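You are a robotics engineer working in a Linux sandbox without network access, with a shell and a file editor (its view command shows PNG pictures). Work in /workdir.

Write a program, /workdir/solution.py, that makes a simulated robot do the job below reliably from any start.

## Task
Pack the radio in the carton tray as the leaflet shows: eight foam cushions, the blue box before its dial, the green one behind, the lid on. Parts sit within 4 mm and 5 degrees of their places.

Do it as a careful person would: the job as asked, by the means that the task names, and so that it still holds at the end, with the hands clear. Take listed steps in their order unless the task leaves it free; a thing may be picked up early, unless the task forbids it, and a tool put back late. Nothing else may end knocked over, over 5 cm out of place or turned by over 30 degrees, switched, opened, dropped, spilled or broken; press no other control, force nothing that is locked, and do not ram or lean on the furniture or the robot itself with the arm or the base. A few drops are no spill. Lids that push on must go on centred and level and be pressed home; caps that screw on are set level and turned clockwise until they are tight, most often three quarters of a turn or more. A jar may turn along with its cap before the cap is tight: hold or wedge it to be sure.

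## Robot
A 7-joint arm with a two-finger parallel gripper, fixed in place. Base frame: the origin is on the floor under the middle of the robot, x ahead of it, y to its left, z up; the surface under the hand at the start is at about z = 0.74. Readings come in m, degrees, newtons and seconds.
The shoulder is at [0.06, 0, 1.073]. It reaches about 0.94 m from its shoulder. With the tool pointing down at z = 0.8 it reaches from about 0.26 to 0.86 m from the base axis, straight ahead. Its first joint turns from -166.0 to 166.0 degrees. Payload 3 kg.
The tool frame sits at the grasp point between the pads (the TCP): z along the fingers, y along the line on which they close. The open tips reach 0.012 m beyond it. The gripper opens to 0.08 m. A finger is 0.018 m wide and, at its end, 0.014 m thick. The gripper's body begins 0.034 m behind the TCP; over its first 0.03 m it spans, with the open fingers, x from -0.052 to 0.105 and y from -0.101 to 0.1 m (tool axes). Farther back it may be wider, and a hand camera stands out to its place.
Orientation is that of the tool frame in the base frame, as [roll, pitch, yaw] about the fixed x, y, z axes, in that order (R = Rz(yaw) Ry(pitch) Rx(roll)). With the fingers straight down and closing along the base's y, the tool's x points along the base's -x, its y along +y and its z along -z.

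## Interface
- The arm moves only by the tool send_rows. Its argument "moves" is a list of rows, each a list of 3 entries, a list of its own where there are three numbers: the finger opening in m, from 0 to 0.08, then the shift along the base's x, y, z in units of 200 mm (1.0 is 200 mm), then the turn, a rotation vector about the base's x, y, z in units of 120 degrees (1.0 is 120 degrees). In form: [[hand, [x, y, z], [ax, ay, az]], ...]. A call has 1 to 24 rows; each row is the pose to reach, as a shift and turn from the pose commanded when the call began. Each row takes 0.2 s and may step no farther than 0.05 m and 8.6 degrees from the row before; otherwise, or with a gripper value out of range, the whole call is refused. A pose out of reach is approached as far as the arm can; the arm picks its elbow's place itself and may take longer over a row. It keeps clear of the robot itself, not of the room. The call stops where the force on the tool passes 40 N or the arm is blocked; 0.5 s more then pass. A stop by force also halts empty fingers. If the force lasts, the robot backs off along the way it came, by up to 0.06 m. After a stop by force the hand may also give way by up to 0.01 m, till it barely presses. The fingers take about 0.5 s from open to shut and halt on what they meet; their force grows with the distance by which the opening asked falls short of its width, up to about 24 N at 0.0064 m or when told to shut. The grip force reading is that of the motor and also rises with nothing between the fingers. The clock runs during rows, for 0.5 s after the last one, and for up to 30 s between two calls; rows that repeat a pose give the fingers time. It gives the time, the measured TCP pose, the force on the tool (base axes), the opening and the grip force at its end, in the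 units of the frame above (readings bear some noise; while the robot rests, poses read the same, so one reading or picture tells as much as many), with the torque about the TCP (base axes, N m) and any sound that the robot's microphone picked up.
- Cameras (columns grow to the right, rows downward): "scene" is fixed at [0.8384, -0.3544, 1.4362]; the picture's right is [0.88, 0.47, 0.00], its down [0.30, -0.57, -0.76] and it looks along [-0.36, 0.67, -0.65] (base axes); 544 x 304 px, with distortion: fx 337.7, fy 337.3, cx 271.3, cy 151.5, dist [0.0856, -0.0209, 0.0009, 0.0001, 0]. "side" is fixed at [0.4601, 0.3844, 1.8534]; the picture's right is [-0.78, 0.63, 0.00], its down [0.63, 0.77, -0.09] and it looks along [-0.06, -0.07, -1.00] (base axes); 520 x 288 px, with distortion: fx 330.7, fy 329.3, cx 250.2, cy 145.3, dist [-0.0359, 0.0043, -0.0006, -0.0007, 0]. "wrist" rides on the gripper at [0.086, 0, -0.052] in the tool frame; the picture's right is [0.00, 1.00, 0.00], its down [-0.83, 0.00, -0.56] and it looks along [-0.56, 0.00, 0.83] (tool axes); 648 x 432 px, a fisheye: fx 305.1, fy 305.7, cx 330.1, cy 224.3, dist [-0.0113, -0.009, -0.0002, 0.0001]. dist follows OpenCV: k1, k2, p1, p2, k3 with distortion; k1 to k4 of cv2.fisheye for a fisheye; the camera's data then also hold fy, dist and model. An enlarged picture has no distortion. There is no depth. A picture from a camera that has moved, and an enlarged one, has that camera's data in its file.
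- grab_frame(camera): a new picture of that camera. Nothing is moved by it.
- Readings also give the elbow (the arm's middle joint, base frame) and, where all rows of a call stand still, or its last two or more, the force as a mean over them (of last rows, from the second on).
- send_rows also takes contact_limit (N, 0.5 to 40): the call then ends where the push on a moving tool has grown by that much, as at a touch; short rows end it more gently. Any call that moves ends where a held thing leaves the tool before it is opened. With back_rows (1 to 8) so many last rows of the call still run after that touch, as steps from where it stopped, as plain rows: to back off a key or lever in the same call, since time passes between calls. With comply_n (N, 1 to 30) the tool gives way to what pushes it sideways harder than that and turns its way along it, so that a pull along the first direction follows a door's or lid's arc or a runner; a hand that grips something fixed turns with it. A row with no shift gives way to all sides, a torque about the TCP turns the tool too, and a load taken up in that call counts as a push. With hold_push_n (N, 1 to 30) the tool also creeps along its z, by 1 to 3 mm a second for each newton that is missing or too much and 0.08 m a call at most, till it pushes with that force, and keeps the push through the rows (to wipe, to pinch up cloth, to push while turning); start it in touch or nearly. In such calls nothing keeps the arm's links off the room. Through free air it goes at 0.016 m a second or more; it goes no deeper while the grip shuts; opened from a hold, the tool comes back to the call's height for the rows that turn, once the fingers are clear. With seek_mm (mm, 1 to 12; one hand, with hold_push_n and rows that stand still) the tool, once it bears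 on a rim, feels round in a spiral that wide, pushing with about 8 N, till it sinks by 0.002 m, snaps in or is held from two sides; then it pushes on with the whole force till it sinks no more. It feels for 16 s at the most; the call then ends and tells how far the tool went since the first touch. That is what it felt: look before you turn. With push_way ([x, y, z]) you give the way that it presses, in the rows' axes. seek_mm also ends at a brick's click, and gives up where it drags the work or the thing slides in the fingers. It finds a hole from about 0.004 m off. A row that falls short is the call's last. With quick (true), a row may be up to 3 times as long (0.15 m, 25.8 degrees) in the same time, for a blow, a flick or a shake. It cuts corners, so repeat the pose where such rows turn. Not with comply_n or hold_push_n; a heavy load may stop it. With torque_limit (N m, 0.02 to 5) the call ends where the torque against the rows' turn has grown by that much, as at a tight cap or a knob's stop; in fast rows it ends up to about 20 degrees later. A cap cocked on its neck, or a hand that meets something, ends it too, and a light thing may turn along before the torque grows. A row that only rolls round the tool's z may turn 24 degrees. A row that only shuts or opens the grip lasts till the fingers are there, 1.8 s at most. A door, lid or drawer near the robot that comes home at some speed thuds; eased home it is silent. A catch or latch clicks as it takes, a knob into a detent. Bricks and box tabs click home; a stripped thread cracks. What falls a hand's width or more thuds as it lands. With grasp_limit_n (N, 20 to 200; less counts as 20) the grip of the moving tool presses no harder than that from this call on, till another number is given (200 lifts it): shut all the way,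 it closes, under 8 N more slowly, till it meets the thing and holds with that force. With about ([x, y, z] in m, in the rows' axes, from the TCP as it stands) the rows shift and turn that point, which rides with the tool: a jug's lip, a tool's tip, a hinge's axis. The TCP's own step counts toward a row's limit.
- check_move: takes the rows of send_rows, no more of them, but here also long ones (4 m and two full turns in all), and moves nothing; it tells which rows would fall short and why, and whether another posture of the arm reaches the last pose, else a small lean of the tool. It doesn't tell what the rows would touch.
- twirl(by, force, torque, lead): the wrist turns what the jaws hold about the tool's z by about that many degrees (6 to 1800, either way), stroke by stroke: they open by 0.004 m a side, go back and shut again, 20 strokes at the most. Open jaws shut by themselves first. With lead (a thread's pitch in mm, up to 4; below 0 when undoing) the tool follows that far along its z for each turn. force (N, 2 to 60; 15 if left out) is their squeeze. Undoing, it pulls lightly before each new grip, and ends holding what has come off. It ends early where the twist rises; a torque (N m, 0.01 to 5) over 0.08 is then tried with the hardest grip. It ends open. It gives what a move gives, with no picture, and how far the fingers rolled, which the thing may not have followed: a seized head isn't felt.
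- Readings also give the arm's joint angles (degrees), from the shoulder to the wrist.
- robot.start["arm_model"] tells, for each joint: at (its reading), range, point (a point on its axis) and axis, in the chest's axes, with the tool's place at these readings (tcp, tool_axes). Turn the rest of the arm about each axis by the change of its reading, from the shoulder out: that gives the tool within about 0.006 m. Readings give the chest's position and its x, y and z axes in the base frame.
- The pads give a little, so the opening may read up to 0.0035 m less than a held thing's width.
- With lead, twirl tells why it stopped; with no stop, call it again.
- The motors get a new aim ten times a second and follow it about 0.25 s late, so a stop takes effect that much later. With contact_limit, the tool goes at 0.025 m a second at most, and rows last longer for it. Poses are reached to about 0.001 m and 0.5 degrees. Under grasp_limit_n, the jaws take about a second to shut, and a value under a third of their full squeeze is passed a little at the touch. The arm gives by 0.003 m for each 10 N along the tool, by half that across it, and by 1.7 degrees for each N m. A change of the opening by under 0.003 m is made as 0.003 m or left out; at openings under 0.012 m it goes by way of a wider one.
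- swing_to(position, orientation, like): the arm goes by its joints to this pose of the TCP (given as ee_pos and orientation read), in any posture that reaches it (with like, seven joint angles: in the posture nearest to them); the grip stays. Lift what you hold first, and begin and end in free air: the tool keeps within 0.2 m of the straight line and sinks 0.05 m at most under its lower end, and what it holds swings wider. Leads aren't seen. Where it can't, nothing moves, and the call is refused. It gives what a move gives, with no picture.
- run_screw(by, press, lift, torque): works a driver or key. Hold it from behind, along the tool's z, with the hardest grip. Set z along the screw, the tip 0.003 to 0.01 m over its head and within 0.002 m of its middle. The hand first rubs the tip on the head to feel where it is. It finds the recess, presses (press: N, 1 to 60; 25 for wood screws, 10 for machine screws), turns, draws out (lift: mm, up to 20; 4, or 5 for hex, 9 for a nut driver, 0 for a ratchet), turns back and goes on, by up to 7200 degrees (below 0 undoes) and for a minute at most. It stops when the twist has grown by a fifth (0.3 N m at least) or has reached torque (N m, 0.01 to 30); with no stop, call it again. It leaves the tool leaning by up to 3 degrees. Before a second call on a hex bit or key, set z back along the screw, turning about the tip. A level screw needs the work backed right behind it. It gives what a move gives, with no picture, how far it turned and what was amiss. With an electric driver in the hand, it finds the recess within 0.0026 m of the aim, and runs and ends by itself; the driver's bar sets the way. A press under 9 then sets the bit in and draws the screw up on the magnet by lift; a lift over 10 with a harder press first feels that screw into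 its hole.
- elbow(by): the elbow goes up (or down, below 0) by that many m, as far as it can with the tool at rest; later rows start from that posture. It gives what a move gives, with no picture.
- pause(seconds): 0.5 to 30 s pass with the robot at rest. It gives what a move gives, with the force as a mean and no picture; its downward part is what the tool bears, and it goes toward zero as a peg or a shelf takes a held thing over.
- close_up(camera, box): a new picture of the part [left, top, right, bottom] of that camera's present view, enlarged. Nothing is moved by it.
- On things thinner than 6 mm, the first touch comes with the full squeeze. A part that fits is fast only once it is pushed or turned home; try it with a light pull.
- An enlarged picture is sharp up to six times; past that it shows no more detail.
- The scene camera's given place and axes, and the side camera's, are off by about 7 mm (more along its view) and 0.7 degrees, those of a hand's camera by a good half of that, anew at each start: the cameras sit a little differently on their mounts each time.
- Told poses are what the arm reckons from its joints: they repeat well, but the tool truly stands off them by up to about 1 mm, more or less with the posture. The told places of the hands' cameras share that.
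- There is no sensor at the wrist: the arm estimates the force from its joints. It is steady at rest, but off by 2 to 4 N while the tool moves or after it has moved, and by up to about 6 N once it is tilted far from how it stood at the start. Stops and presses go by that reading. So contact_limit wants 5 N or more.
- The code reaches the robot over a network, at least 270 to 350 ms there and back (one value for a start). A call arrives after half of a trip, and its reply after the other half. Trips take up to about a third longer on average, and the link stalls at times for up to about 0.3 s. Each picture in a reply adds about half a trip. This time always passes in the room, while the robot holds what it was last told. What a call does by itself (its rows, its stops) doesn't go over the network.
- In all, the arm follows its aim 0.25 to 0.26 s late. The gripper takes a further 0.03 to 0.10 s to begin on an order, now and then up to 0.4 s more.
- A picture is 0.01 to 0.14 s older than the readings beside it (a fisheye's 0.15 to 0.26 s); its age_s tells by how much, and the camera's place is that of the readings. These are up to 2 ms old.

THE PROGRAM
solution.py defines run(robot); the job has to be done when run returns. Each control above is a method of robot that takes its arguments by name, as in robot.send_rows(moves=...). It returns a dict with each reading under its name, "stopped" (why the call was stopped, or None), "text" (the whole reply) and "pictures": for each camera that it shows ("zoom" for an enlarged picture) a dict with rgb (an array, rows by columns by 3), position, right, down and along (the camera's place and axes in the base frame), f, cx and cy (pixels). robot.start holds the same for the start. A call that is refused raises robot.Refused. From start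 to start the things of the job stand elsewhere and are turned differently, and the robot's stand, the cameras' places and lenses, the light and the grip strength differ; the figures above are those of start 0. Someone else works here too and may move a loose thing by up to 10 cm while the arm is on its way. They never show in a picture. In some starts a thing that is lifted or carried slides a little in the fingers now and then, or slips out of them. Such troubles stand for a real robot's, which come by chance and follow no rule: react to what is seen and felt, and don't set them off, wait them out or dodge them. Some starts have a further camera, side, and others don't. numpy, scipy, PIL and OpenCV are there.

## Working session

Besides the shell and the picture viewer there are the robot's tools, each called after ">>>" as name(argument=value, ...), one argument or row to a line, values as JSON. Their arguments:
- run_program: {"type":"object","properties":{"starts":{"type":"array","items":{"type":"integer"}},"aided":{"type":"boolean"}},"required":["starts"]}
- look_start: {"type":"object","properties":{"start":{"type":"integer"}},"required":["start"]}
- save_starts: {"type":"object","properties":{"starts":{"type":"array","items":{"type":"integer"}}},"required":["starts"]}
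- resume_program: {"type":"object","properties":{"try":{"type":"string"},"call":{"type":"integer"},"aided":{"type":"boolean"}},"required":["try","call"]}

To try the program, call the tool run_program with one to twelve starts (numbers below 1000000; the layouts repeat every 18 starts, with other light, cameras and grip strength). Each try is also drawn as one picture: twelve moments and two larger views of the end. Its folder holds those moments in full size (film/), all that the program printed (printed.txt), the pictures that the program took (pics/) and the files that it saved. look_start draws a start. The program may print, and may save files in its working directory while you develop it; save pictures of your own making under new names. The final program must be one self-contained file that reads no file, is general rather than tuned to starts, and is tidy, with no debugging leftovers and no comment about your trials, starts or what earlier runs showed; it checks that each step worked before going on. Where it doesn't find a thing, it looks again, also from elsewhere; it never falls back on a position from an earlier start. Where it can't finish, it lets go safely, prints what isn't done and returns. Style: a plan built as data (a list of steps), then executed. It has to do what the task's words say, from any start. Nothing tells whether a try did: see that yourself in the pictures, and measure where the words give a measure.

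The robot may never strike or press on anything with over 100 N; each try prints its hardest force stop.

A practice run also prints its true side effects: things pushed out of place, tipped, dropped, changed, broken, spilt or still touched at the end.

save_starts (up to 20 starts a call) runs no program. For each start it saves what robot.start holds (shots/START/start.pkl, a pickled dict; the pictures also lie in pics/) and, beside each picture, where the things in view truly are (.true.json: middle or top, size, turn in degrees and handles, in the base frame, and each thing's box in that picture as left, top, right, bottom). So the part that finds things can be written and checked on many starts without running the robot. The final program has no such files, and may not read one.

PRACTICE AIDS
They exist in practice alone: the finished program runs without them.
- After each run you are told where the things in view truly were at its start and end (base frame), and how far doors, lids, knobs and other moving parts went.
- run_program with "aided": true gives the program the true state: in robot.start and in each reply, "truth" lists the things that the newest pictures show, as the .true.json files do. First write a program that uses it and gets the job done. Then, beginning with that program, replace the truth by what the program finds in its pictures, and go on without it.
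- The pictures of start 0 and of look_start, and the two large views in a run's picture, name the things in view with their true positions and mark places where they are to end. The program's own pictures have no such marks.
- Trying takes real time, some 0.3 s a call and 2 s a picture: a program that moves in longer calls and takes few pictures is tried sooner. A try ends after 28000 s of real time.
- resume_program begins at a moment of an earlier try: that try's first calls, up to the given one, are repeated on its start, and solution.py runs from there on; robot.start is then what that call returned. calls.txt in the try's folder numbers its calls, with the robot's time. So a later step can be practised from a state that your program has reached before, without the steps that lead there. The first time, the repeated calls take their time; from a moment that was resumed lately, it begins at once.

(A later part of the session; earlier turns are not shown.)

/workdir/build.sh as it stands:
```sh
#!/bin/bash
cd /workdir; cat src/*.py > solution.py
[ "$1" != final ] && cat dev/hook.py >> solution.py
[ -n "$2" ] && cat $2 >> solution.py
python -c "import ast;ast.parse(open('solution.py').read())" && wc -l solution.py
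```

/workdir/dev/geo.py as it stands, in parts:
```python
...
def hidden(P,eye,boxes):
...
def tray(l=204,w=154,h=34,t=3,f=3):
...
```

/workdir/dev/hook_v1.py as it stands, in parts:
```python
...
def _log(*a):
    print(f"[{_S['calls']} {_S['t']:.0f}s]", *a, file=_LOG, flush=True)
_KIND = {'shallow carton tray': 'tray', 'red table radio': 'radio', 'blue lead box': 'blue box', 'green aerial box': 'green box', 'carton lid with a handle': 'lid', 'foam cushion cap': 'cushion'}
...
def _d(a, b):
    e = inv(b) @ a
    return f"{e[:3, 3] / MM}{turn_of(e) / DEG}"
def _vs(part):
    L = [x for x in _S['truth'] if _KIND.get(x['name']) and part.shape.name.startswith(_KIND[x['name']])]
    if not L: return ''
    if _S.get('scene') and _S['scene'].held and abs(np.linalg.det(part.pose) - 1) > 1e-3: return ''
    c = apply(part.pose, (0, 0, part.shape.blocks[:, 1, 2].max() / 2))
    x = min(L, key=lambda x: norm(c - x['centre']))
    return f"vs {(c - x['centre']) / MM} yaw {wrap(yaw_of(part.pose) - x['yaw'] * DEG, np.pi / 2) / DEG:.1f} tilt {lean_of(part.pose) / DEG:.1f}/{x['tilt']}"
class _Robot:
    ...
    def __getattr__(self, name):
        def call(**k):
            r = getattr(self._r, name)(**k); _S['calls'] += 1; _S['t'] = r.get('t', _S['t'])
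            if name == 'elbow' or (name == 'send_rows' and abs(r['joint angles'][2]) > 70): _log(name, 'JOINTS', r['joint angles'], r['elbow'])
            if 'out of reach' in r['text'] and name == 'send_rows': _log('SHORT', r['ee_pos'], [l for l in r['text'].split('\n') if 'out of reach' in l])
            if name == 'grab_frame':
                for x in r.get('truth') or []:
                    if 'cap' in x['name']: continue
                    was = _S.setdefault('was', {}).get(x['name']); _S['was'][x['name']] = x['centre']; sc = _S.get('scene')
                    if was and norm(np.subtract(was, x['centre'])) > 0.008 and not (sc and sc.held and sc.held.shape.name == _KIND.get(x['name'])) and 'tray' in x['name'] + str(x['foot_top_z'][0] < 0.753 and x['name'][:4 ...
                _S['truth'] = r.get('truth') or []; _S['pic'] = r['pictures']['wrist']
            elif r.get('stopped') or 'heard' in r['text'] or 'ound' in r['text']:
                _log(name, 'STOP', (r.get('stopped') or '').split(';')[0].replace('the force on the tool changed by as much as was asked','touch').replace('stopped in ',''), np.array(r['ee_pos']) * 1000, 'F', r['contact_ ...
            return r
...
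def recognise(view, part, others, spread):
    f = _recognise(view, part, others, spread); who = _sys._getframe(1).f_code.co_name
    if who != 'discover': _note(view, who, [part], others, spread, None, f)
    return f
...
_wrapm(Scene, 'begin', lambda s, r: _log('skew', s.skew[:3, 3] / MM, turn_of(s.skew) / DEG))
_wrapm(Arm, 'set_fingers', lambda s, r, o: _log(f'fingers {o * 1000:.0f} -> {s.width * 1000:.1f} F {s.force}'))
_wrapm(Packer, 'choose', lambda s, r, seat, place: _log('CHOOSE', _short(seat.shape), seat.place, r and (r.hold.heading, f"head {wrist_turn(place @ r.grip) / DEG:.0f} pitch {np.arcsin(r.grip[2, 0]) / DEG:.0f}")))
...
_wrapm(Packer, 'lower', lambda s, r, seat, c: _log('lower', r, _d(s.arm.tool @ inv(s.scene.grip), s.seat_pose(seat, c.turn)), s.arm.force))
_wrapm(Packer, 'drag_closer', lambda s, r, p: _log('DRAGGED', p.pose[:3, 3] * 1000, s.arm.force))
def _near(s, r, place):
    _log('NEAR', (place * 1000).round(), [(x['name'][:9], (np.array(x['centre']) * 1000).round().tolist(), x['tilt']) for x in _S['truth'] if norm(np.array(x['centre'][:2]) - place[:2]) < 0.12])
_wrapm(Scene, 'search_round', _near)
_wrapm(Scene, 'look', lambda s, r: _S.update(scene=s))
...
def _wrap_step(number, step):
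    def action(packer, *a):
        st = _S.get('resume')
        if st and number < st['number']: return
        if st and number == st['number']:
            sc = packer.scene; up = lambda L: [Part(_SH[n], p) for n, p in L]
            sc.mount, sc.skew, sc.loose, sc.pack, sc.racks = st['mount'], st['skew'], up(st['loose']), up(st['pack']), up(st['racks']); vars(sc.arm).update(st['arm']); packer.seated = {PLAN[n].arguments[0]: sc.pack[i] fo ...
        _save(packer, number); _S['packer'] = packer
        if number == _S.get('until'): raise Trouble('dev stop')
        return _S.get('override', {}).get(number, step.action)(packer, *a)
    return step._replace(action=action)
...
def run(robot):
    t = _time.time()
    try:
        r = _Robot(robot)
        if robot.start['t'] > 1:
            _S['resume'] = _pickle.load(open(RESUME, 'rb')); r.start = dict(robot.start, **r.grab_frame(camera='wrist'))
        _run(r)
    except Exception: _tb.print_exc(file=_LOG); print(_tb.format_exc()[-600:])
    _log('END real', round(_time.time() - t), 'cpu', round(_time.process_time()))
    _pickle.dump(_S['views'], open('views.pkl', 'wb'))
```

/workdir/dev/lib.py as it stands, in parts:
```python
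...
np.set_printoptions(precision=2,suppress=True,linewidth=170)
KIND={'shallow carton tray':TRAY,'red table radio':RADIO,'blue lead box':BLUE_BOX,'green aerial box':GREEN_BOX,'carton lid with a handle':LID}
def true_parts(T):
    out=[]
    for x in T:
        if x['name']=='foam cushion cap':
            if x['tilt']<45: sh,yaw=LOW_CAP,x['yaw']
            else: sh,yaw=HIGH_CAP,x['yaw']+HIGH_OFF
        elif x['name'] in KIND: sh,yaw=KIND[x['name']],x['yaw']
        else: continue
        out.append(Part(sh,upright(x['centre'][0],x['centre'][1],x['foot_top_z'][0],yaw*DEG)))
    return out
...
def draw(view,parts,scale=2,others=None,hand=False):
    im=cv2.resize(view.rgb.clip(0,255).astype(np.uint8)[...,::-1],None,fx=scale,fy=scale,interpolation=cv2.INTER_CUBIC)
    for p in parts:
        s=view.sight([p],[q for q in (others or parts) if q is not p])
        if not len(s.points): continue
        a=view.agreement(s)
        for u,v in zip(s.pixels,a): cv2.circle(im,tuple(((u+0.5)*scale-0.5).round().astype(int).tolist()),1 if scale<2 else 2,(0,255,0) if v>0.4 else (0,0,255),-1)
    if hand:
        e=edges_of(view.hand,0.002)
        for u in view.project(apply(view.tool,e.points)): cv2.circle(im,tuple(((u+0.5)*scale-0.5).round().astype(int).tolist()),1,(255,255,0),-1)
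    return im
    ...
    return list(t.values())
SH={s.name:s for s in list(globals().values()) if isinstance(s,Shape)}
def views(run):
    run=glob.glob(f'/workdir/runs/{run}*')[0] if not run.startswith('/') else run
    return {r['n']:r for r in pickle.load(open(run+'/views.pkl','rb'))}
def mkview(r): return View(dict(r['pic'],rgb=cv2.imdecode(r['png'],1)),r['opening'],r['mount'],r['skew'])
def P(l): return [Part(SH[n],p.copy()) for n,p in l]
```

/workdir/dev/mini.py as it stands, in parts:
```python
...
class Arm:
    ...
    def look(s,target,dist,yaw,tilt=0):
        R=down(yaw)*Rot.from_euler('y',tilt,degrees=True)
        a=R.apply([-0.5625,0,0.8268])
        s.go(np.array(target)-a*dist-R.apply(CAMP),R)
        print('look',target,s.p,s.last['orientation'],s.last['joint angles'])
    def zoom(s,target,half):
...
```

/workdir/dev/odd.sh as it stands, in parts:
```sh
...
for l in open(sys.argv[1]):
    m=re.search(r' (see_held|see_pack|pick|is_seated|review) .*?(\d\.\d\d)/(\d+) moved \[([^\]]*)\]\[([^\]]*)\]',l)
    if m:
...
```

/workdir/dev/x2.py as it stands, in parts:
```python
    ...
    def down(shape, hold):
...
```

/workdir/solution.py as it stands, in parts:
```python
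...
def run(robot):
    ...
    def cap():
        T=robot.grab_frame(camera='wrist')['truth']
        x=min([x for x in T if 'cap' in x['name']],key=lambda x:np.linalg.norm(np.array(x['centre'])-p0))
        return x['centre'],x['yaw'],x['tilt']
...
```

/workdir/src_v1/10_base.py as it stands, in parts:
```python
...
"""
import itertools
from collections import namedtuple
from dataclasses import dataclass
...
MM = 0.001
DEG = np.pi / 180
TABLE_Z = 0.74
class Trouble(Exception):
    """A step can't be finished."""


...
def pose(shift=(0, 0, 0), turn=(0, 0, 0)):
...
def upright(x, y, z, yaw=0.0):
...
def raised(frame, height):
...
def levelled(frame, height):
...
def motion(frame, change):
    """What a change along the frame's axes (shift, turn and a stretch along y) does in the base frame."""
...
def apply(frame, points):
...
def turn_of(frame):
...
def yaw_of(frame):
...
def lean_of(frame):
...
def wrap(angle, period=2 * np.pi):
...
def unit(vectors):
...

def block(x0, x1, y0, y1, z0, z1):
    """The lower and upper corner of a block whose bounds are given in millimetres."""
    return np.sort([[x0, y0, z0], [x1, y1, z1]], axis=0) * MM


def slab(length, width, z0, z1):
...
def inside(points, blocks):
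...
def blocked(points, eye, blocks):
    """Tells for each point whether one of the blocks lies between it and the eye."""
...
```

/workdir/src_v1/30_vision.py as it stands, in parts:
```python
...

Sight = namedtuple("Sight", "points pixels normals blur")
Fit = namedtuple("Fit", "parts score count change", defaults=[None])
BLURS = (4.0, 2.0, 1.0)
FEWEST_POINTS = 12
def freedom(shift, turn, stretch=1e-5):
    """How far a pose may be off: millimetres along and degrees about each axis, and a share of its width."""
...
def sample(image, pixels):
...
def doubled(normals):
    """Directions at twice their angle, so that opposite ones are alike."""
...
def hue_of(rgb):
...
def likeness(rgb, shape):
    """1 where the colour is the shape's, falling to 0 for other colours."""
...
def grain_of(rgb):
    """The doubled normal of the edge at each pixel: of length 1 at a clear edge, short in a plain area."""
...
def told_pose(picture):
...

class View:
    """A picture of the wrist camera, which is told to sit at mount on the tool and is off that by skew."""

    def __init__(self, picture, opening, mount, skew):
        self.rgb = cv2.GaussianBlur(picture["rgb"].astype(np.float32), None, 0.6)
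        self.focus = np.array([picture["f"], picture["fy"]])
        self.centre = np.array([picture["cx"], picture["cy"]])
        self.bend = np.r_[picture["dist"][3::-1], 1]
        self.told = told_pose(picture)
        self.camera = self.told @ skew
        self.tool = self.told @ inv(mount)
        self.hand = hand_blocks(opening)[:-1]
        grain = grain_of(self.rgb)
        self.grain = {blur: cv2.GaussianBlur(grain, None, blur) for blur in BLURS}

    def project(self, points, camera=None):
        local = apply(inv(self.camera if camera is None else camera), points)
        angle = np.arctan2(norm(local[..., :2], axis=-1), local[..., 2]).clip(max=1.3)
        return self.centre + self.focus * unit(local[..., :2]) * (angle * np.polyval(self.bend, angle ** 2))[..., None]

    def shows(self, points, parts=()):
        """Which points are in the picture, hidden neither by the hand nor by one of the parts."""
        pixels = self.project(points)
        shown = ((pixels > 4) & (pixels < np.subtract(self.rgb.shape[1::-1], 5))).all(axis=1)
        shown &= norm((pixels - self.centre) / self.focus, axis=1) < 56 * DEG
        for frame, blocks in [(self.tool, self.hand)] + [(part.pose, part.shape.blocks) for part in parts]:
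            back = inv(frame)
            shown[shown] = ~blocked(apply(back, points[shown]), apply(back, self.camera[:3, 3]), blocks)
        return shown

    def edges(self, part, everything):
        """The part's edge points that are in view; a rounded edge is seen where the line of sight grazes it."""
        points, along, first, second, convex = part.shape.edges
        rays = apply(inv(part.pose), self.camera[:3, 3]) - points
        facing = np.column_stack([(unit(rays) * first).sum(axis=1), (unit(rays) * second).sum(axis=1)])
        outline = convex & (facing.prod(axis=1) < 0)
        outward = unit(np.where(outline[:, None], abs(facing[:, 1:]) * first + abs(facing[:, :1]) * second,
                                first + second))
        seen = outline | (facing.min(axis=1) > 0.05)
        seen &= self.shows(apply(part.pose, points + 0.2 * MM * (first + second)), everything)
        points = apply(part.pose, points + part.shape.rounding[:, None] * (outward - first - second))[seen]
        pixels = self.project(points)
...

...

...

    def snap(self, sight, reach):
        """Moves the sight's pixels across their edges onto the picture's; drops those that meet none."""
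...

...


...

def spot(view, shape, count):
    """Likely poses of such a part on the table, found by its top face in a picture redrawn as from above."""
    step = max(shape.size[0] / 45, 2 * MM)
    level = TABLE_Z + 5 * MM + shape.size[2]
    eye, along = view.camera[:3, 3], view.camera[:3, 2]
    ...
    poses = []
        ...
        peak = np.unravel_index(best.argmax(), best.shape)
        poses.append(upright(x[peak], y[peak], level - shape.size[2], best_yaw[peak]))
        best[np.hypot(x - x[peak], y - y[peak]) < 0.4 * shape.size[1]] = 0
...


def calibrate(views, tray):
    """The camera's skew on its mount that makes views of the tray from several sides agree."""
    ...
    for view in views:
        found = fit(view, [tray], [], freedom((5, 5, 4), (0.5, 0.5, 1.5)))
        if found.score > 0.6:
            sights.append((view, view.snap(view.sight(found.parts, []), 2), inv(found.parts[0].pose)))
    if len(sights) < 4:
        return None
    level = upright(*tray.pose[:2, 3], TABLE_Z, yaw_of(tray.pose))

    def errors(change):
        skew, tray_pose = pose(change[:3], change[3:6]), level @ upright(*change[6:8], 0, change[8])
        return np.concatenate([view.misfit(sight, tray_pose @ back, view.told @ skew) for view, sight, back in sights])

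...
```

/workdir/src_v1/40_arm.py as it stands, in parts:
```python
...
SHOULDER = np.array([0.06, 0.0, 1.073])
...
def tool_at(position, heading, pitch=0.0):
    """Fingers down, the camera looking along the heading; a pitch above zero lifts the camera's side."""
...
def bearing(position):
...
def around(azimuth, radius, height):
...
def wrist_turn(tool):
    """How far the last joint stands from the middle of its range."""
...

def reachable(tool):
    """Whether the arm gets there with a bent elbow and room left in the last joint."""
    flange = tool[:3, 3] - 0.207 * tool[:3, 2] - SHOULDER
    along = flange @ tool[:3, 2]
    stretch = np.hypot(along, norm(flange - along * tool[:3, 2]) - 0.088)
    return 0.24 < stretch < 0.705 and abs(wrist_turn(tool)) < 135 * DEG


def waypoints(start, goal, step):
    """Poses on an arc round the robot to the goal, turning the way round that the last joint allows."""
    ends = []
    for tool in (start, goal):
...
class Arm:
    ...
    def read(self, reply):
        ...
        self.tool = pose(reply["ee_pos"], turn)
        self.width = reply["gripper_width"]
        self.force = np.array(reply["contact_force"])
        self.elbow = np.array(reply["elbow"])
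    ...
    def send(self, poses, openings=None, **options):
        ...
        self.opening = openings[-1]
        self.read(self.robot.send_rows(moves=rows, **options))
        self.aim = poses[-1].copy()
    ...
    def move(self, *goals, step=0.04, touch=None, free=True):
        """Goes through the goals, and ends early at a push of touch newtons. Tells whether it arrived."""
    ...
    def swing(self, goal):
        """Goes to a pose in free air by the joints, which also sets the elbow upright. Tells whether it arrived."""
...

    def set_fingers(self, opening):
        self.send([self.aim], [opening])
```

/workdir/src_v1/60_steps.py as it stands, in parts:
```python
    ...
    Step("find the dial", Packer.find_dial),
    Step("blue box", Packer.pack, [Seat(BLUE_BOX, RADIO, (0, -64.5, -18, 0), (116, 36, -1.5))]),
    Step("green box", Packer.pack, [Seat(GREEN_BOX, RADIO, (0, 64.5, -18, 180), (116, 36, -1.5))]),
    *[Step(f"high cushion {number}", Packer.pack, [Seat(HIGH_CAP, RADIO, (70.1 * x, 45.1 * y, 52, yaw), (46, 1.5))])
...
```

```bash
cd /workdir && python3 - <<'E'
import re
p='src/10_base.py'; s=open(p).read()
s=s.replace("from collections import namedtuple","from collections import Counter, namedtuple")
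s=s.replace('''    """A step can't be finished."""
''','''    """The job can't be finished."""


class Dropped(Exception):
    """The held part has left the fingers."""
''')
s=s.replace('''def block(x0''','''def corners_of(blocks):
    return np.array([corner for low, high in blocks for corner in itertools.product(*zip(low, high))])


def block(x0''')
open(p,'w').write(s)
E
cat > src/20_shapes.py <<'E'
# ---------------------------------------------------------------- the parts

Edges = namedtuple("Edges", "points along first second convex")


def edges_of(blocks, spacing):
    """Points on the edges of joined blocks, with each edge's direction and its two faces' normals."""
    quadrants = np.array(list(itertools.product((-1, 1), repeat=2)))
    found = []
    for (low, high), axis, corner in itertools.product(blocks, range(3), quadrants):
        axes = np.roll(np.eye(3), -axis, axis=0)
        count = int((high - low)[axis] / min(spacing, norm(high - low) / 8))
        for number in range(count):
            point = low + (high - low) * (0.5 + np.r_[(number + 0.5) / count - 0.5, corner / 2] @ axes)
            solid = inside(point + 0.1 * MM * quadrants @ axes[1:], blocks)
            if solid.sum() in (1, 3):
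                convex = solid.sum() == 1
                outward = -quadrants[solid][0] if convex else quadrants[~solid][0]
                found.append((point, axes[0], outward[0] * axes[1], outward[1] * axes[2], convex))
    return Edges(*map(np.array, zip(*found)))


class Shape:
    """A kind of part in one of the ways it can rest: blocks in a frame whose origin is under its middle.

    Its colour is a range of log(red / green) and one of log(blue / green). Its outline from above repeats after
    a turn by its period. Trim is a handle or a label on the body.
    """

    def __init__(self, name, body, colour, rounding=0.4, period=180, trim=(), soft=False):
        self.name = name
        self.soft = soft
        self.body = np.array(body)
        self.blocks = np.array([*body, *trim])
        self.size = np.ptp(np.concatenate(body), axis=0)
        self.colour = np.array(colour).T
        self.period = period * DEG
        self.edges = edges_of(self.blocks, norm(self.size) / 30)
        shares = np.array(list(itertools.product(np.linspace(0.15, 0.85, 5), np.linspace(0.2, 0.8, 3), [1])))
        self.skin = np.concatenate([low + (high - low) * shares + (0, 0, 0.2 * MM) for low, high in body])
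        on_body = inside(self.edges.points, self.body + [[-0.1 * MM], [0.1 * MM]])
        self.rounding = rounding * MM * (on_body & self.edges.convex)


def cushion(plate, walls, period):
    body = [slab(56, 56, *plate), block(-28, -10, -28, 28, *walls), block(-10, 28, -28, -10, *walls)]
    return Shape("cushion", body, ((-0.07, 0.07), (-0.1, 0.06)), rounding=1.7, period=period, soft=True)


def box(name, colour):
    """A box that stands, lies flat or lies on its edge. Lying, it has the end with the barcode towards -y."""
    ways = ((slab(76, 15, 0, 120), []),
            (slab(76, 120, 0, 15), [block(-19, 19, -48, -30, 15, 15.3)]),
            (slab(15, 120, 0, 76), [block(-7.8, 7.8, -48, -30, 19, 57)]))
    return [Shape(name, [body], colour, rounding=1, trim=label, soft=True) for body, label in ways]


def tray_body(length, width, wall, floor, height):
    x, y = length / 2 - wall, width / 2 - wall
    ends = [block(side * x, side * length / 2, -width / 2, width / 2, floor, height) for side in (-1, 1)]
    sides = [block(-x, x, side * y, side * width / 2, floor, height) for side in (-1, 1)]
    return [slab(length, width, 0, floor)] + ends + sides


CARTON = ((0.08, 0.4), (-0.6, -0.17))
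TRAY = Shape("tray", tray_body(204, 154, 2.7, 3.7, 33.6), CARTON)
LOW_CAP = cushion((0, 18), (18, 56), period=360)
HIGH_CAP = cushion((38, 56), (0, 38), period=90)
RADIO = Shape("radio", [slab(160, 110, 0, 90)], ((0.35, 1.6), (-0.3, 0.1)), rounding=5, trim=[slab(68, 16, 98, 106.4)])
BLUE_BOX, *BLUE_LYING = box("blue box", ((-1.4, -0.1), (0.15, 1.2)))
GREEN_BOX, *GREEN_LYING = box("green box", ((-1.3, -0.33), (-0.9, -0.14)))
LID = Shape("lid", [slab(207, 157, 0, 26)], CARTON,
            trim=[slab(72, 16.5, 40, 48), *(block(side * 36, side * 44.5, -8, 8, 26, 26.3) for side in (-1, 1))])
RACK = Shape("rack", [slab(76, 40, 0, 22)], CARTON)
CAPS = [LOW_CAP, HIGH_CAP]
BOXES = [BLUE_BOX, GREEN_BOX]
LYING = BLUE_LYING + GREEN_LYING
SHAPES = [TRAY, RADIO, LID] + CAPS + BOXES + LYING
QUARTER_TURNS = Rotation.create_group("O").as_rotvec()


@dataclass(eq=False)
class Part:
    shape: Shape
    pose: np.ndarray

    @property
    def middle(self):
        return apply(self.pose, (0, 0, self.shape.size[2] / 2))

    @property
    def outline(self):
        return apply(self.pose, self.shape.edges.points)

    def spans(self, points, margin):
        """Which points lie over or under the part, grown by the margin."""
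        return (abs(apply(inv(self.pose), points)[..., :2]) < self.shape.size[:2] / 2 + margin).all(axis=-1)


def moved(parts, move):
    return [Part(part.shape, move @ part.pose) for part in parts]


def stances(part, shape):
    """The poses in which that shape fills the same space as the part; a lying box keeps its top."""
    core = apply(part.pose, corners_of(part.shape.body + [[MM], [-MM]]))
    centred = part.pose @ pose((0, 0, part.shape.size[2] / 2))
    poses = [centred @ pose(turn=turn) @ pose((0, 0, -shape.size[2] / 2)) for turn in QUARTER_TURNS]
    if part.shape in LYING and shape in BOXES:
        poses = [stance for stance in poses if stance[:3, 2] @ part.pose[:3, 1] > 0.5]
    return [stance for stance in poses if inside(apply(inv(stance), core), shape.body).all()]


def touches(points, parts, aside, above):
    """Whether a point is in or under one of the parts, grown by these margins."""
    growth = [(-aside, -aside, -1), (aside, aside, above)]
    return any(inside(apply(inv(part.pose), points), part.shape.blocks + growth).any() for part in parts)


def finger_blocks(opening):
    half = opening / MM / 2
    tips = [block(-9.5, 9.5, side * half, side * (half + 14), -10, 12) for side in (-1, 1)]
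    return np.array(tips + [block(-11, 11, side * half, side * (half + 27), -34, -10) for side in (-1, 1)])


# The gripper's body, the camera and the wrist, in the tool's frame.
HAND = np.array([block(-52, 35, -102, 102, -100, -34), block(35, 105, -22, 22, -100, -34), slab(130, 130, -260, -100)])


E
python3 - <<'E'
p='/workdir/src/30_vision.py'; s=open(p).read()
a=s.index('class View:'); b=s.index('def spot(')
new='''class View:
    """A picture of the wrist camera, which is told to sit at mount on the tool and is off that by skew."""

    def __init__(self, picture, opening, mount, skew):
        self.rgb = cv2.GaussianBlur(picture["rgb"].astype(np.float32), None, 0.6)
        self.focus = np.array([picture["f"], picture["fy"]])
        self.centre = np.array([picture["cx"], picture["cy"]])
        self.bend = np.r_[picture["dist"][3::-1], 1]
        self.told = told_pose(picture)
        self.camera = self.told @ skew
        self.tool = self.told @ inv(mount)
        self.hand = np.vstack([finger_blocks(opening), HAND[:1]])
        grain = grain_of(self.rgb)
        self.grain = {blur: cv2.GaussianBlur(grain, None, blur) for blur in BLURS}

    def project(self, points, camera=None):
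        local = apply(inv(self.camera if camera is None else camera), points)
        angle = np.arctan2(norm(local[..., :2], axis=-1), local[..., 2]).clip(max=1.3)
        return self.centre + self.focus * unit(local[..., :2]) * (angle * np.polyval(self.bend, angle ** 2))[..., None]

    def shows(self, points, parts=()):
        """Which points are in the picture, hidden neither by the hand nor by one of the parts."""
        pixels = self.project(points)
        shown = ((pixels > 4) & (pixels < np.subtract(self.rgb.shape[1::-1], 5))).all(axis=1)
        shown &= norm((pixels - self.centre) / self.focus, axis=1) < 56 * DEG
        for frame, blocks in [(self.tool, self.hand)] + [(part.pose, part.shape.blocks) for part in parts]:
            back = inv(frame)
            shown[shown] = ~blocked(apply(back, points[shown]), apply(back, self.camera[:3, 3]), blocks)
        return shown

    def edges(self, part, everything):
        """The part's edge points that are in view; a rounded edge is seen where the line of sight grazes it."""
        points, along, first, second, convex = part.shape.edges
        rays = apply(inv(part.pose), self.camera[:3, 3]) - points
        facing = np.column_stack([(unit(rays) * first).sum(axis=1), (unit(rays) * second).sum(axis=1)])
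        outline = convex & (facing.prod(axis=1) < 0)
        outward = unit(np.where(outline[:, None], abs(facing[:, 1:]) * first + abs(facing[:, :1]) * second,
                                first + second))
        seen = outline | (facing.min(axis=1) > 0.05)
        seen &= self.shows(apply(part.pose, points + 0.2 * MM * (first + second)), everything)
        points = apply(part.pose, points + part.shape.rounding[:, None] * (outward - first - second))[seen]
        pixels = self.project(points)
        ways = unit(self.project(points + MM * along[seen] @ part.pose[:3, :3].T) - pixels)
        blur = 0.5 * part.shape.rounding * ~outline * self.focus[0] / norm(rays, axis=1)
        return points, pixels, ways[:, ::-1] * (1, -1), blur[seen]


@dataclass
class Sight:
    """Edge points in a view: their pixels, their edges' normals there, and how blurred those are."""
    view: View
    points: np.ndarray
    pixels: np.ndarray
    normals: np.ndarray
    blur: np.ndarray

    def agreement(self, blur=BLURS[-1], shifts=0):
        """For each point, how well the picture has an edge there that runs the right way."""
        return (sample(self.view.grain[blur], self.pixels + shifts) * doubled(self.normals)).sum(axis=-1)

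    def snapped(self, reach):
        """The pixels moved across their edges onto the picture's, without those that meet none."""
        steps = np.arange(-reach - 1, reach + 1.1, 0.5)
        across = self.pixels[:, None] + steps[:, None] * self.normals[:, None]
        ways = self.normals[:, None, ::-1] * (1, -1)
        lines = np.mean([sample(self.view.rgb, across + side * ways) for side in (-3, -1.5, 0, 1.5, 3)], axis=0)
        slope = norm(lines[:, 2:] - lines[:, :-2], axis=-1) / (norm(lines.mean(axis=1), axis=-1)[:, None] + 50)
        before, here, after = slope[:, :-2], slope[:, 1:-1], slope[:, 2:]
        peaks = ((here >= before) & (here > after)) * here * np.exp(-2 * (steps[2:-2] / reach) ** 2)
        best = np.arange(len(peaks)), peaks.argmax(axis=1)
        offsets = steps[2:-2][best[1]] + 0.25 * ((after - before) / (abs(2 * here - before - after) + 1e-9))[best]
        pixels = self.pixels + offsets[:, None] * self.normals
        blur = np.hypot(self.blur, 0.03 / (here[best] + 1e-9))
        met = peaks[best] > 0.01
        return Sight(self.view, self.points[met], pixels[met], self.normals[met], blur[met])

    def shifts(self, move, camera=None):
        return self.view.project(apply(move, self.points), camera) - self.pixels

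    def misfit(self, move, camera=None):
        return (self.shifts(move, camera) * self.normals).sum(axis=1) / np.hypot(0.8, self.blur)


def sights_of(views, parts, others):
    """What each of the views shows of the parts, if that is enough to go by."""
    sights = [Sight(view, *map(np.concatenate, zip(*[view.edges(part, [*parts, *others]) for part in parts])))
              for view in views]
    return [sight for sight in sights if len(sight.points) >= FEWEST_POINTS]


def best_change(errors, spread, first):
    """The change, expected to be of about the size of spread, that makes all errors but the stray ones small."""
    def costs(scaled):
        gaps = errors(scaled * spread)
        return np.r_[np.sign(gaps) * np.sqrt(np.log1p(gaps ** 2)), scaled]

    return least_squares(costs, first / spread, xtol=1e-4, ftol=1e-4, max_nfev=25).x * spread


def search(sights, spread, frame):
    """Tries many changes of pose, ever closer to those that agree best with the pictures."""
    slopes = [(sight, 10 * np.array([sight.shifts(motion(frame, change)) for change in np.diag(spread / 10)]))
              for sight in sights]
    across = np.hstack([(slope * sight.normals).sum(axis=2) for sight, slope in slopes])
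    pixels_moved = np.sqrt((across ** 2).mean(axis=1)) + 1e-6
    random = np.random.default_rng(0)
    tries = np.vstack([0 * spread, random.normal(size=(1500, len(spread)))])
    for blur in np.repeat(BLURS, 2):
        scores = np.hstack([sight.agreement(blur, np.tensordot(tries, slope, 1)) for sight, slope in slopes])
        best = tries[np.argsort(0.003 * (tries ** 2).sum(axis=1) - scores.mean(axis=1))[:30]]
        jitter = random.normal(size=(600, len(spread))) * np.minimum(0.6 * blur / pixels_moved, 0.4)
        tries = np.vstack([best, np.repeat(best, 20, axis=0) + jitter])
    return best[0] * spread


def judge(views, parts, others):
    """Scores parts where they are taken to be, from 0 to 1, by their edges and their upper faces' colour."""
    sights = sights_of(views, parts, others)
    if not sights:
        return Fit(parts, 0.0, 0)
    colours = []
    for view, part in itertools.product(views, parts):
        skin = apply(part.pose, part.shape.skin)
        colours.extend(likeness(sample(view.rgb, view.project(skin)), part.shape)[view.shows(skin, [*parts, *others])])
    colour = min(np.mean(colours) / 0.6, 1) if len(colours) > 3 else 1
    agreement = np.concatenate([sight.agreement() for sight in sights])
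    return Fit(parts, agreement.mean() * colour, len(agreement))


def evidence(found):
    """Grows with each edge point that the pictures bear out and falls with each that they don't."""
    return (found.score - 0.35) * found.count


def fit(views, parts, others, spread, frame=None):
    """Moves the parts, as one body and by about spread along the frame's axes, to where the pictures have them."""
    frame = parts[0].pose if frame is None else frame
    change = 0 * spread
    for reach in (None, 4, 3, 2):
        back = inv(motion(frame, change))
        sights = sights_of(views, moved(parts, motion(frame, change)), others)
        if sights and reach is None:
            change = search(sights, spread, frame)
        elif sights:
            sights = [sight.snapped(reach) for sight in sights]
            change = best_change(lambda new: np.hstack([sight.misfit(motion(frame, new) @ back) for sight in sights]),
                                 spread, change)
    return judge(views, moved(parts, motion(frame, change)), others)._replace(change=change)


def fit_warily(views, parts, others, spreads, frame):
    """The fit within the first, narrow spread, unless that within the second is clearly better."""
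    narrow, wide = [fit(views, parts, others, spread, frame) for spread in spreads]
    return wide if wide.score > narrow.score + 0.03 else narrow


def guises(part):
    """What else a part with this outline could be: a cushion opens up or down, towards any corner."""
    if part.shape in CAPS:
        return [Part(shape, part.pose @ upright(0, 0, 0, turn * 90 * DEG)) for shape in CAPS for turn in range(4)]
    return [part] + [Part(part.shape, part.pose @ upright(0, 0, 0, np.pi))] * (part.shape in LYING)


def recognise(views, part, others, spread):
    """Fits a loose part, then takes the guise that the pictures bear out best."""
    found = fit(views, [part], others, spread)
    likeliest = sorted(guises(found.parts[0]), key=lambda guise: -evidence(judge(views, [guise], others)))
    return max([fit(views, [guise], others, spread / 3) for guise in likeliest[:2]], key=evidence)


'''
s=s[:a]+new+s[b:]
s=s.replace('Sight = namedtuple("Sight", "points pixels normals blur")\n','')
s=s.replace('''        found = fit(view, [tray], [], freedom((5, 5, 4), (0.5, 0.5, 1.5)))
        if found.score > 0.6:
            sights.append((view, view.snap(view.sight(found.parts, []), 2), inv(found.parts[0].pose)))''','''        found = fit([view], [tray], [], freedom((5, 5, 4), (0.5, 0.5, 1.5)))
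        if found.score > 0.6:
            sights.append((sights_of([view], found.parts, [])[0].snapped(2), inv(found.parts[0].pose)))''')
s=s.replace("np.concatenate([view.misfit(sight, tray_pose @ back, view.told @ skew) for view, sight, back in sights])","np.hstack([sight.misfit(tray_pose @ back, sight.view.told @ skew) for sight, back in sights])")
s=s.replace("    level = upright(*tray.pose[:2, 3], TABLE_Z, yaw_of(tray.pose))","    level = levelled(tray.pose, TABLE_Z)")
open(p,'w').write(s)

p='/workdir/src/40_arm.py'; s=open(p).read()
a=s.index('def reachable'); b=s.index('def waypoints')
s=s[:a]+'''def reachable(tool):
    """Whether the arm gets there with a bent elbow and room left in the wrist, which bends farthest outward."""
    flange = tool[:3, 3] - 0.207 * tool[:3, 2] - SHOULDER
    along = flange @ tool[:3, 2]
    stretch = np.hypot(along, norm(flange - along * tool[:3, 2]) - 0.088)
    outward = abs(wrap(np.arctan2(tool[1, 2], tool[0, 2]) - bearing(tool[:3, 3]))) < 50 * DEG
    upright_enough = -tool[2, 2] > np.cos((68 if outward else 38) * DEG)
    return upright_enough and 0.24 < stretch < 0.705 and abs(wrist_turn(tool)) < 135 * DEG


'''+s[b:]
s=s.replace('''    def set_fingers(self, opening):
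        self.send([self.aim], [opening])
''','''    def set_fingers(self, opening, **options):
        self.send([self.aim], [opening], **options)
''')
open(p,'w').write(s)
E
```

```text
(no output)
```

```bash
cd /workdir && python3 - <<'E'
p='src/10_base.py'; s=open(p).read()
s=s.replace("import itertools\n","import functools\nimport itertools\n")
open(p,'w').write(s)
E
cat > src/50_scene.py <<'E'
# ---------------------------------------------------------------- the scene

ROUGHLY = freedom((6, 6, 3), (0.2, 0.2, 4))
NEARBY = freedom((8, 8, 4), (2, 2, 5))
LEVEL = freedom((3, 3, 0.4), (0.15, 0.15, 1.5))
CLOSELY = freedom((1.2, 1.2, 0.4), (0.15, 0.15, 0.8))
UNMOVED = freedom((0.3, 0.3, 0.3), (0.1, 0.1, 0.15))
STAYED = freedom((0.15, 1.2, 0.15), (1, 0.1, 1))
SLID = freedom((3, 1.2, 4), (1, 3, 1))
GOOD_SCORE = 0.55
BOARD_Z = TABLE_Z + 10 * MM
LOOKOUT_Z = 1.11
# Rounds of places to look from, as degrees round the robot and metres from it.
LOOKOUTS = ([(80, 0.64), (65, 0.48), (45, 0.6), (25, 0.48), (10, 0.66), (-10, 0.55)],
            [(100, 0.55), (75, 0.5), (55, 0.7), (35, 0.42), (25, 0.7), (0, 0.45), (-20, 0.68), (-45, 0.55)],
            [(130, 0.55), (90, 0.7), (55, 0.45), (40, 0.72), (10, 0.55), (-5, 0.72), (-70, 0.55), (-105, 0.55)])
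# Degrees of heading, metres and degrees of pitch from which the tray is seen to calibrate the camera.
STATIONS = ((-70, 0.3, 0), (-10, 0.22, -12), (45, 0.33, 15), (105, 0.22, 0), (165, 0.3, 0), (45, 0.24, -20))
HAND_POINTS = np.concatenate([np.mgrid[low[0]:high[0]:9j, low[1]:high[1]:17j, low[2]:high[2]:3j].reshape(3, -1).T
                              for low, high in HAND])


@functools.cache
def finger_points(opening):
    return edges_of(finger_blocks(opening), 3 * MM).points


def collides(part, others):
    """Whether the part would fill some of the same space as one of the others."""
    def enters(first, second):
        core = corners_of(first.shape.body + [[3 * MM], [-3 * MM]])
        return inside(apply(inv(second.pose) @ first.pose, np.vstack([core, core / 2 + core.mean(axis=0) / 2])),
                      second.shape.body).any()

    return any(enters(part, other) or enters(other, part) for other in others)


class Scene:
    """Knows where the parts are (loose, held or in the pack, which begins with the tray) and moves among them."""

    def __init__(self, robot, shapes):
        self.robot = robot
        self.arm = Arm(robot)
        self.mount = inv(self.arm.tool) @ told_pose(robot.start["pictures"]["wrist"])
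        self.skew = np.eye(4)
        self.names = Counter(shape.name for shape in shapes)
        self.loose, self.pack, self.racks = [], [], []
        self.held = self.grip = self.grip_width = None

    def standing(self, *but):
        return [part for part in self.loose + self.pack if part not in but]

    def missing(self):
        return self.names - Counter(part.shape.name for part in self.standing())

    def is_clear(self, tools, opening, aside, above, load=(), but=None):
        """Whether the hand, with the points of its load, keeps these margins from the parts and the boards."""
        bulk = np.concatenate([apply(tool, np.vstack([HAND_POINTS, *load])) for tool in tools])
        fingers = np.concatenate([apply(tool, finger_points(opening)) for tool in tools])
        obstacles = self.standing(but) + self.racks
        return bulk[:, 2].min() > BOARD_Z + above and not touches(np.vstack([bulk, fingers]), obstacles, aside, above)

    def travel(self, goal):
        """Goes up, across and down to the goal, no higher than the parts on the way call for."""
        start = self.arm.aim
        load = [apply(inv(self.grip), self.held.shape.edges.points)] if self.held else []
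        for height in np.arange(min(start[2, 3], goal[2, 3]), 1.3, 0.01):
            ends = [raised(end, max(height - end[2, 3], 0)) for end in (start, goal)]
            if self.is_clear(waypoints(*ends, 0.02), self.arm.opening, 15 * MM, 12 * MM, load):
                break
        return self.arm.move(*ends, goal, free=not self.held)

    def look(self):
        picture = self.robot.grab_frame(camera="wrist")["pictures"]["wrist"]
        return [View(picture, self.arm.width, self.mount, self.skew)]

    def look_at(self, target, distance, headings, pitches=(0, -10, -20, -30)):
        """The view of the target from the first of the headings and pitches that the arm can take, if any."""
        in_view = apply(self.mount, distance * np.array([0, -np.sin(8 * DEG), np.cos(8 * DEG)]))
        for pitch, heading in itertools.product(np.multiply(pitches, DEG), headings):
            tool = tool_at(target - apply(tool_at((0, 0, 0), heading, pitch), in_view), heading, pitch)
            if reachable(tool) and self.is_clear([tool], self.arm.opening, 15 * MM, 20 * MM) and self.travel(tool):
                return self.look()
        return []

    def look_round(self, target, distance, yaw, pitches=(-10, -20, 0, -30)):
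        """Two views of the target, along or square to that yaw, from as near the robot's side as can be."""
        headings = yaw + np.arange(4) * 90 * DEG
        views = []
        for heading in sorted(headings, key=lambda heading: abs(wrap(heading - bearing(target) - 10 * DEG))):
            if len(views) < 2:
                views += self.look_at(target, distance, heading + np.array([0, 20, -20]) * DEG, pitches)
        return views

    def discover(self, views):
        """Adds the missing parts that the views show, the most evident ones first."""
        fits = []
        for view, shape in itertools.product(views, [shape for shape in SHAPES if shape.name in self.missing()]):
            for place in spot(view, shape, 8 if shape in CAPS else 3):
                if not collides(Part(shape, place), self.standing()):
                    fits.append(recognise([view], Part(shape, place), self.standing(), ROUGHLY))
        for found in sorted(fits, key=evidence, reverse=True):
            part, = found.parts
            if found.score > 0.5 and part.shape.name in self.missing() and not collides(part, self.standing()):
                self.loose.append(part)

    def survey(self, name):
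        """Looks over the table, each time from other places, until no part of that name is missing."""
        for lookouts in LOOKOUTS:
            if name not in self.missing():
                return
            tools = [tool_at(around(azimuth * DEG, radius, LOOKOUT_Z), azimuth * DEG, 12 * DEG)
                     for azimuth, radius in lookouts]
            if norm(tools[-1] - self.arm.aim) < norm(tools[0] - self.arm.aim):
                tools.reverse()
            self.arm.move(raised(self.arm.aim, LOOKOUT_Z - self.arm.aim[2, 3]))
            self.discover([view for tool in tools if self.arm.swing(tool) for view in self.look()])

    def search_round(self, place):
        """Looks from above for the missing parts near a place where one was last known to be."""
        target = (*place[:2], TABLE_Z + 0.03)
        for turn in (0, 60, -60):
            if self.missing():
                self.discover(self.look_at(target, 0.36, bearing(place) + (turn + np.array([0, 30, -30])) * DEG))

    def inspect(self, part):
        """Looks closely at a loose part, across its corners, and returns it as it is seen, or None if it is gone."""
        views = self.look_round(part.middle, 0.12 + norm(part.shape.size), yaw_of(part.pose) + 45 * DEG)
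        self.loose.remove(part)
        found = recognise(views, part, self.standing(), NEARBY)
        if found.score < GOOD_SCORE:
            self.search_round(part.middle)
            return None
        part, = found.parts
        if lean_of(part.pose) < 2 * DEG:
            part, = fit(views, [Part(part.shape, levelled(part.pose, part.pose[2, 3]))], self.standing(), CLOSELY).parts
        self.loose.append(part)
        return part

    def locate(self, name, order=lambda part: 0):
        """The first loose part of that name in the given order, freshly seen."""
        for _ in range(6):
            self.survey(name)
            known = [part for part in self.loose if part.shape.name == name]
            part = self.inspect(min(known, key=order)) if known else None
            if part:
                return part
            if not known:
                break
        raise Trouble(f"no {name} is to be seen")

    def begin(self):
        """Finds the parts, and by the tray how the camera sits on the hand."""
        for name in self.names:
            self.survey(name)
        tray = self.locate(TRAY.name)
        views = [view for turn, distance, pitch in STATIONS
                 for view in self.look_at(tray.middle, distance, [bearing(tray.middle) + turn * DEG], [pitch])]
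        skew = calibrate(views, tray)
        if skew is not None:
            self.skew = skew
            tray = self.locate(TRAY.name)
            self.loose.remove(tray)
            self.pack = [Part(TRAY, levelled(tray.pose, TABLE_Z))]

    def squashed(self):
        """The held part as it looks: a soft one shrinks as a whole along the line on which the fingers close."""
        share = min((self.arm.width + 0.6 * MM) / self.grip_width, 1) if self.held.shape.soft else 1
        return Part(self.held.shape, self.arm.tool @ np.diag([1, share, 1, 1]) @ inv(self.grip))

    def see_held(self, views):
        """Updates the grip and tells whether the held part was seen; it has slid only if that fits clearly better."""
        stretch = 0.6 * MM / self.arm.width if self.held.shape.soft else 1e-5
        spreads = [np.r_[spread[:6], stretch] for spread in (STAYED, SLID)]
        found = fit_warily(views, [self.squashed()], self.standing(), spreads, self.arm.tool)
        if found.score > GOOD_SCORE:
            self.grip = self.grip @ inv(pose(found.change[:3], found.change[3:6]))
        return found.score > GOOD_SCORE

    def see_group(self, views, group, spreads):
        """Updates the places of parts that stand together, and tells whether they were seen."""
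        middle = raised(group[0].pose, np.mean([part.middle[2] for part in group]) - group[0].pose[2, 3])
        others = self.standing(*group) + ([self.squashed()] if self.held else [])
        found = fit_warily(views, group, others, spreads, middle)
        if found.score < GOOD_SCORE:
            return False
        for part in group:
            part.pose = motion(middle, found.change * (1, 1, 0, 0, 0, 1, 0)) @ part.pose
        return True

    def see_pack(self):
        """Two views in which the pack is seen; if it has been moved, it is sought from above first."""
        for distance in (0.36, 0.42, None):
            tray = self.pack[0]
            middle = np.mean([part.middle for part in self.pack], axis=0)
            views = self.look_round(middle, 0.28, yaw_of(tray.pose) + 45 * DEG)
            if self.see_group(views, self.pack, (CLOSELY, ROUGHLY)):
                return views
            if distance:
                self.find_pack(self.look_round(middle, distance, yaw_of(tray.pose), (10, 0, -10)))
        raise Trouble("the pack isn't to be seen")

    def find_pack(self, views):
        """Moves the pack to where the views best bear it out, going by the tray's rim or the radio's top."""
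        moves = [np.eye(4)]
        for view, base in itertools.product(views, [part for part in self.pack if part.shape in (TRAY, RADIO)]):
            for place in spot(view, base.shape, 3, base.pose[2, 3]):
                yaw = yaw_of(base.pose) + wrap(yaw_of(place) - yaw_of(base.pose), np.pi)
                moves.append(upright(*place[:3, 3], yaw) @ inv(base.pose))
        best = max([fit(views, moved(self.pack, move), self.loose, ROUGHLY) for move in moves], key=evidence)
        for part, seen in zip(self.pack, best.parts):
            part.pose = levelled(seen.pose, part.pose[2, 3])


E
cat > src/60_steps.py <<'E'
# ---------------------------------------------------------------- picking and placing

# In millimetres and degrees in the part's frame: where the fingertips go and their heading, the width that they
# meet and their opening beside it, and the offset from the seat to which the part is lowered. A cushion goes down
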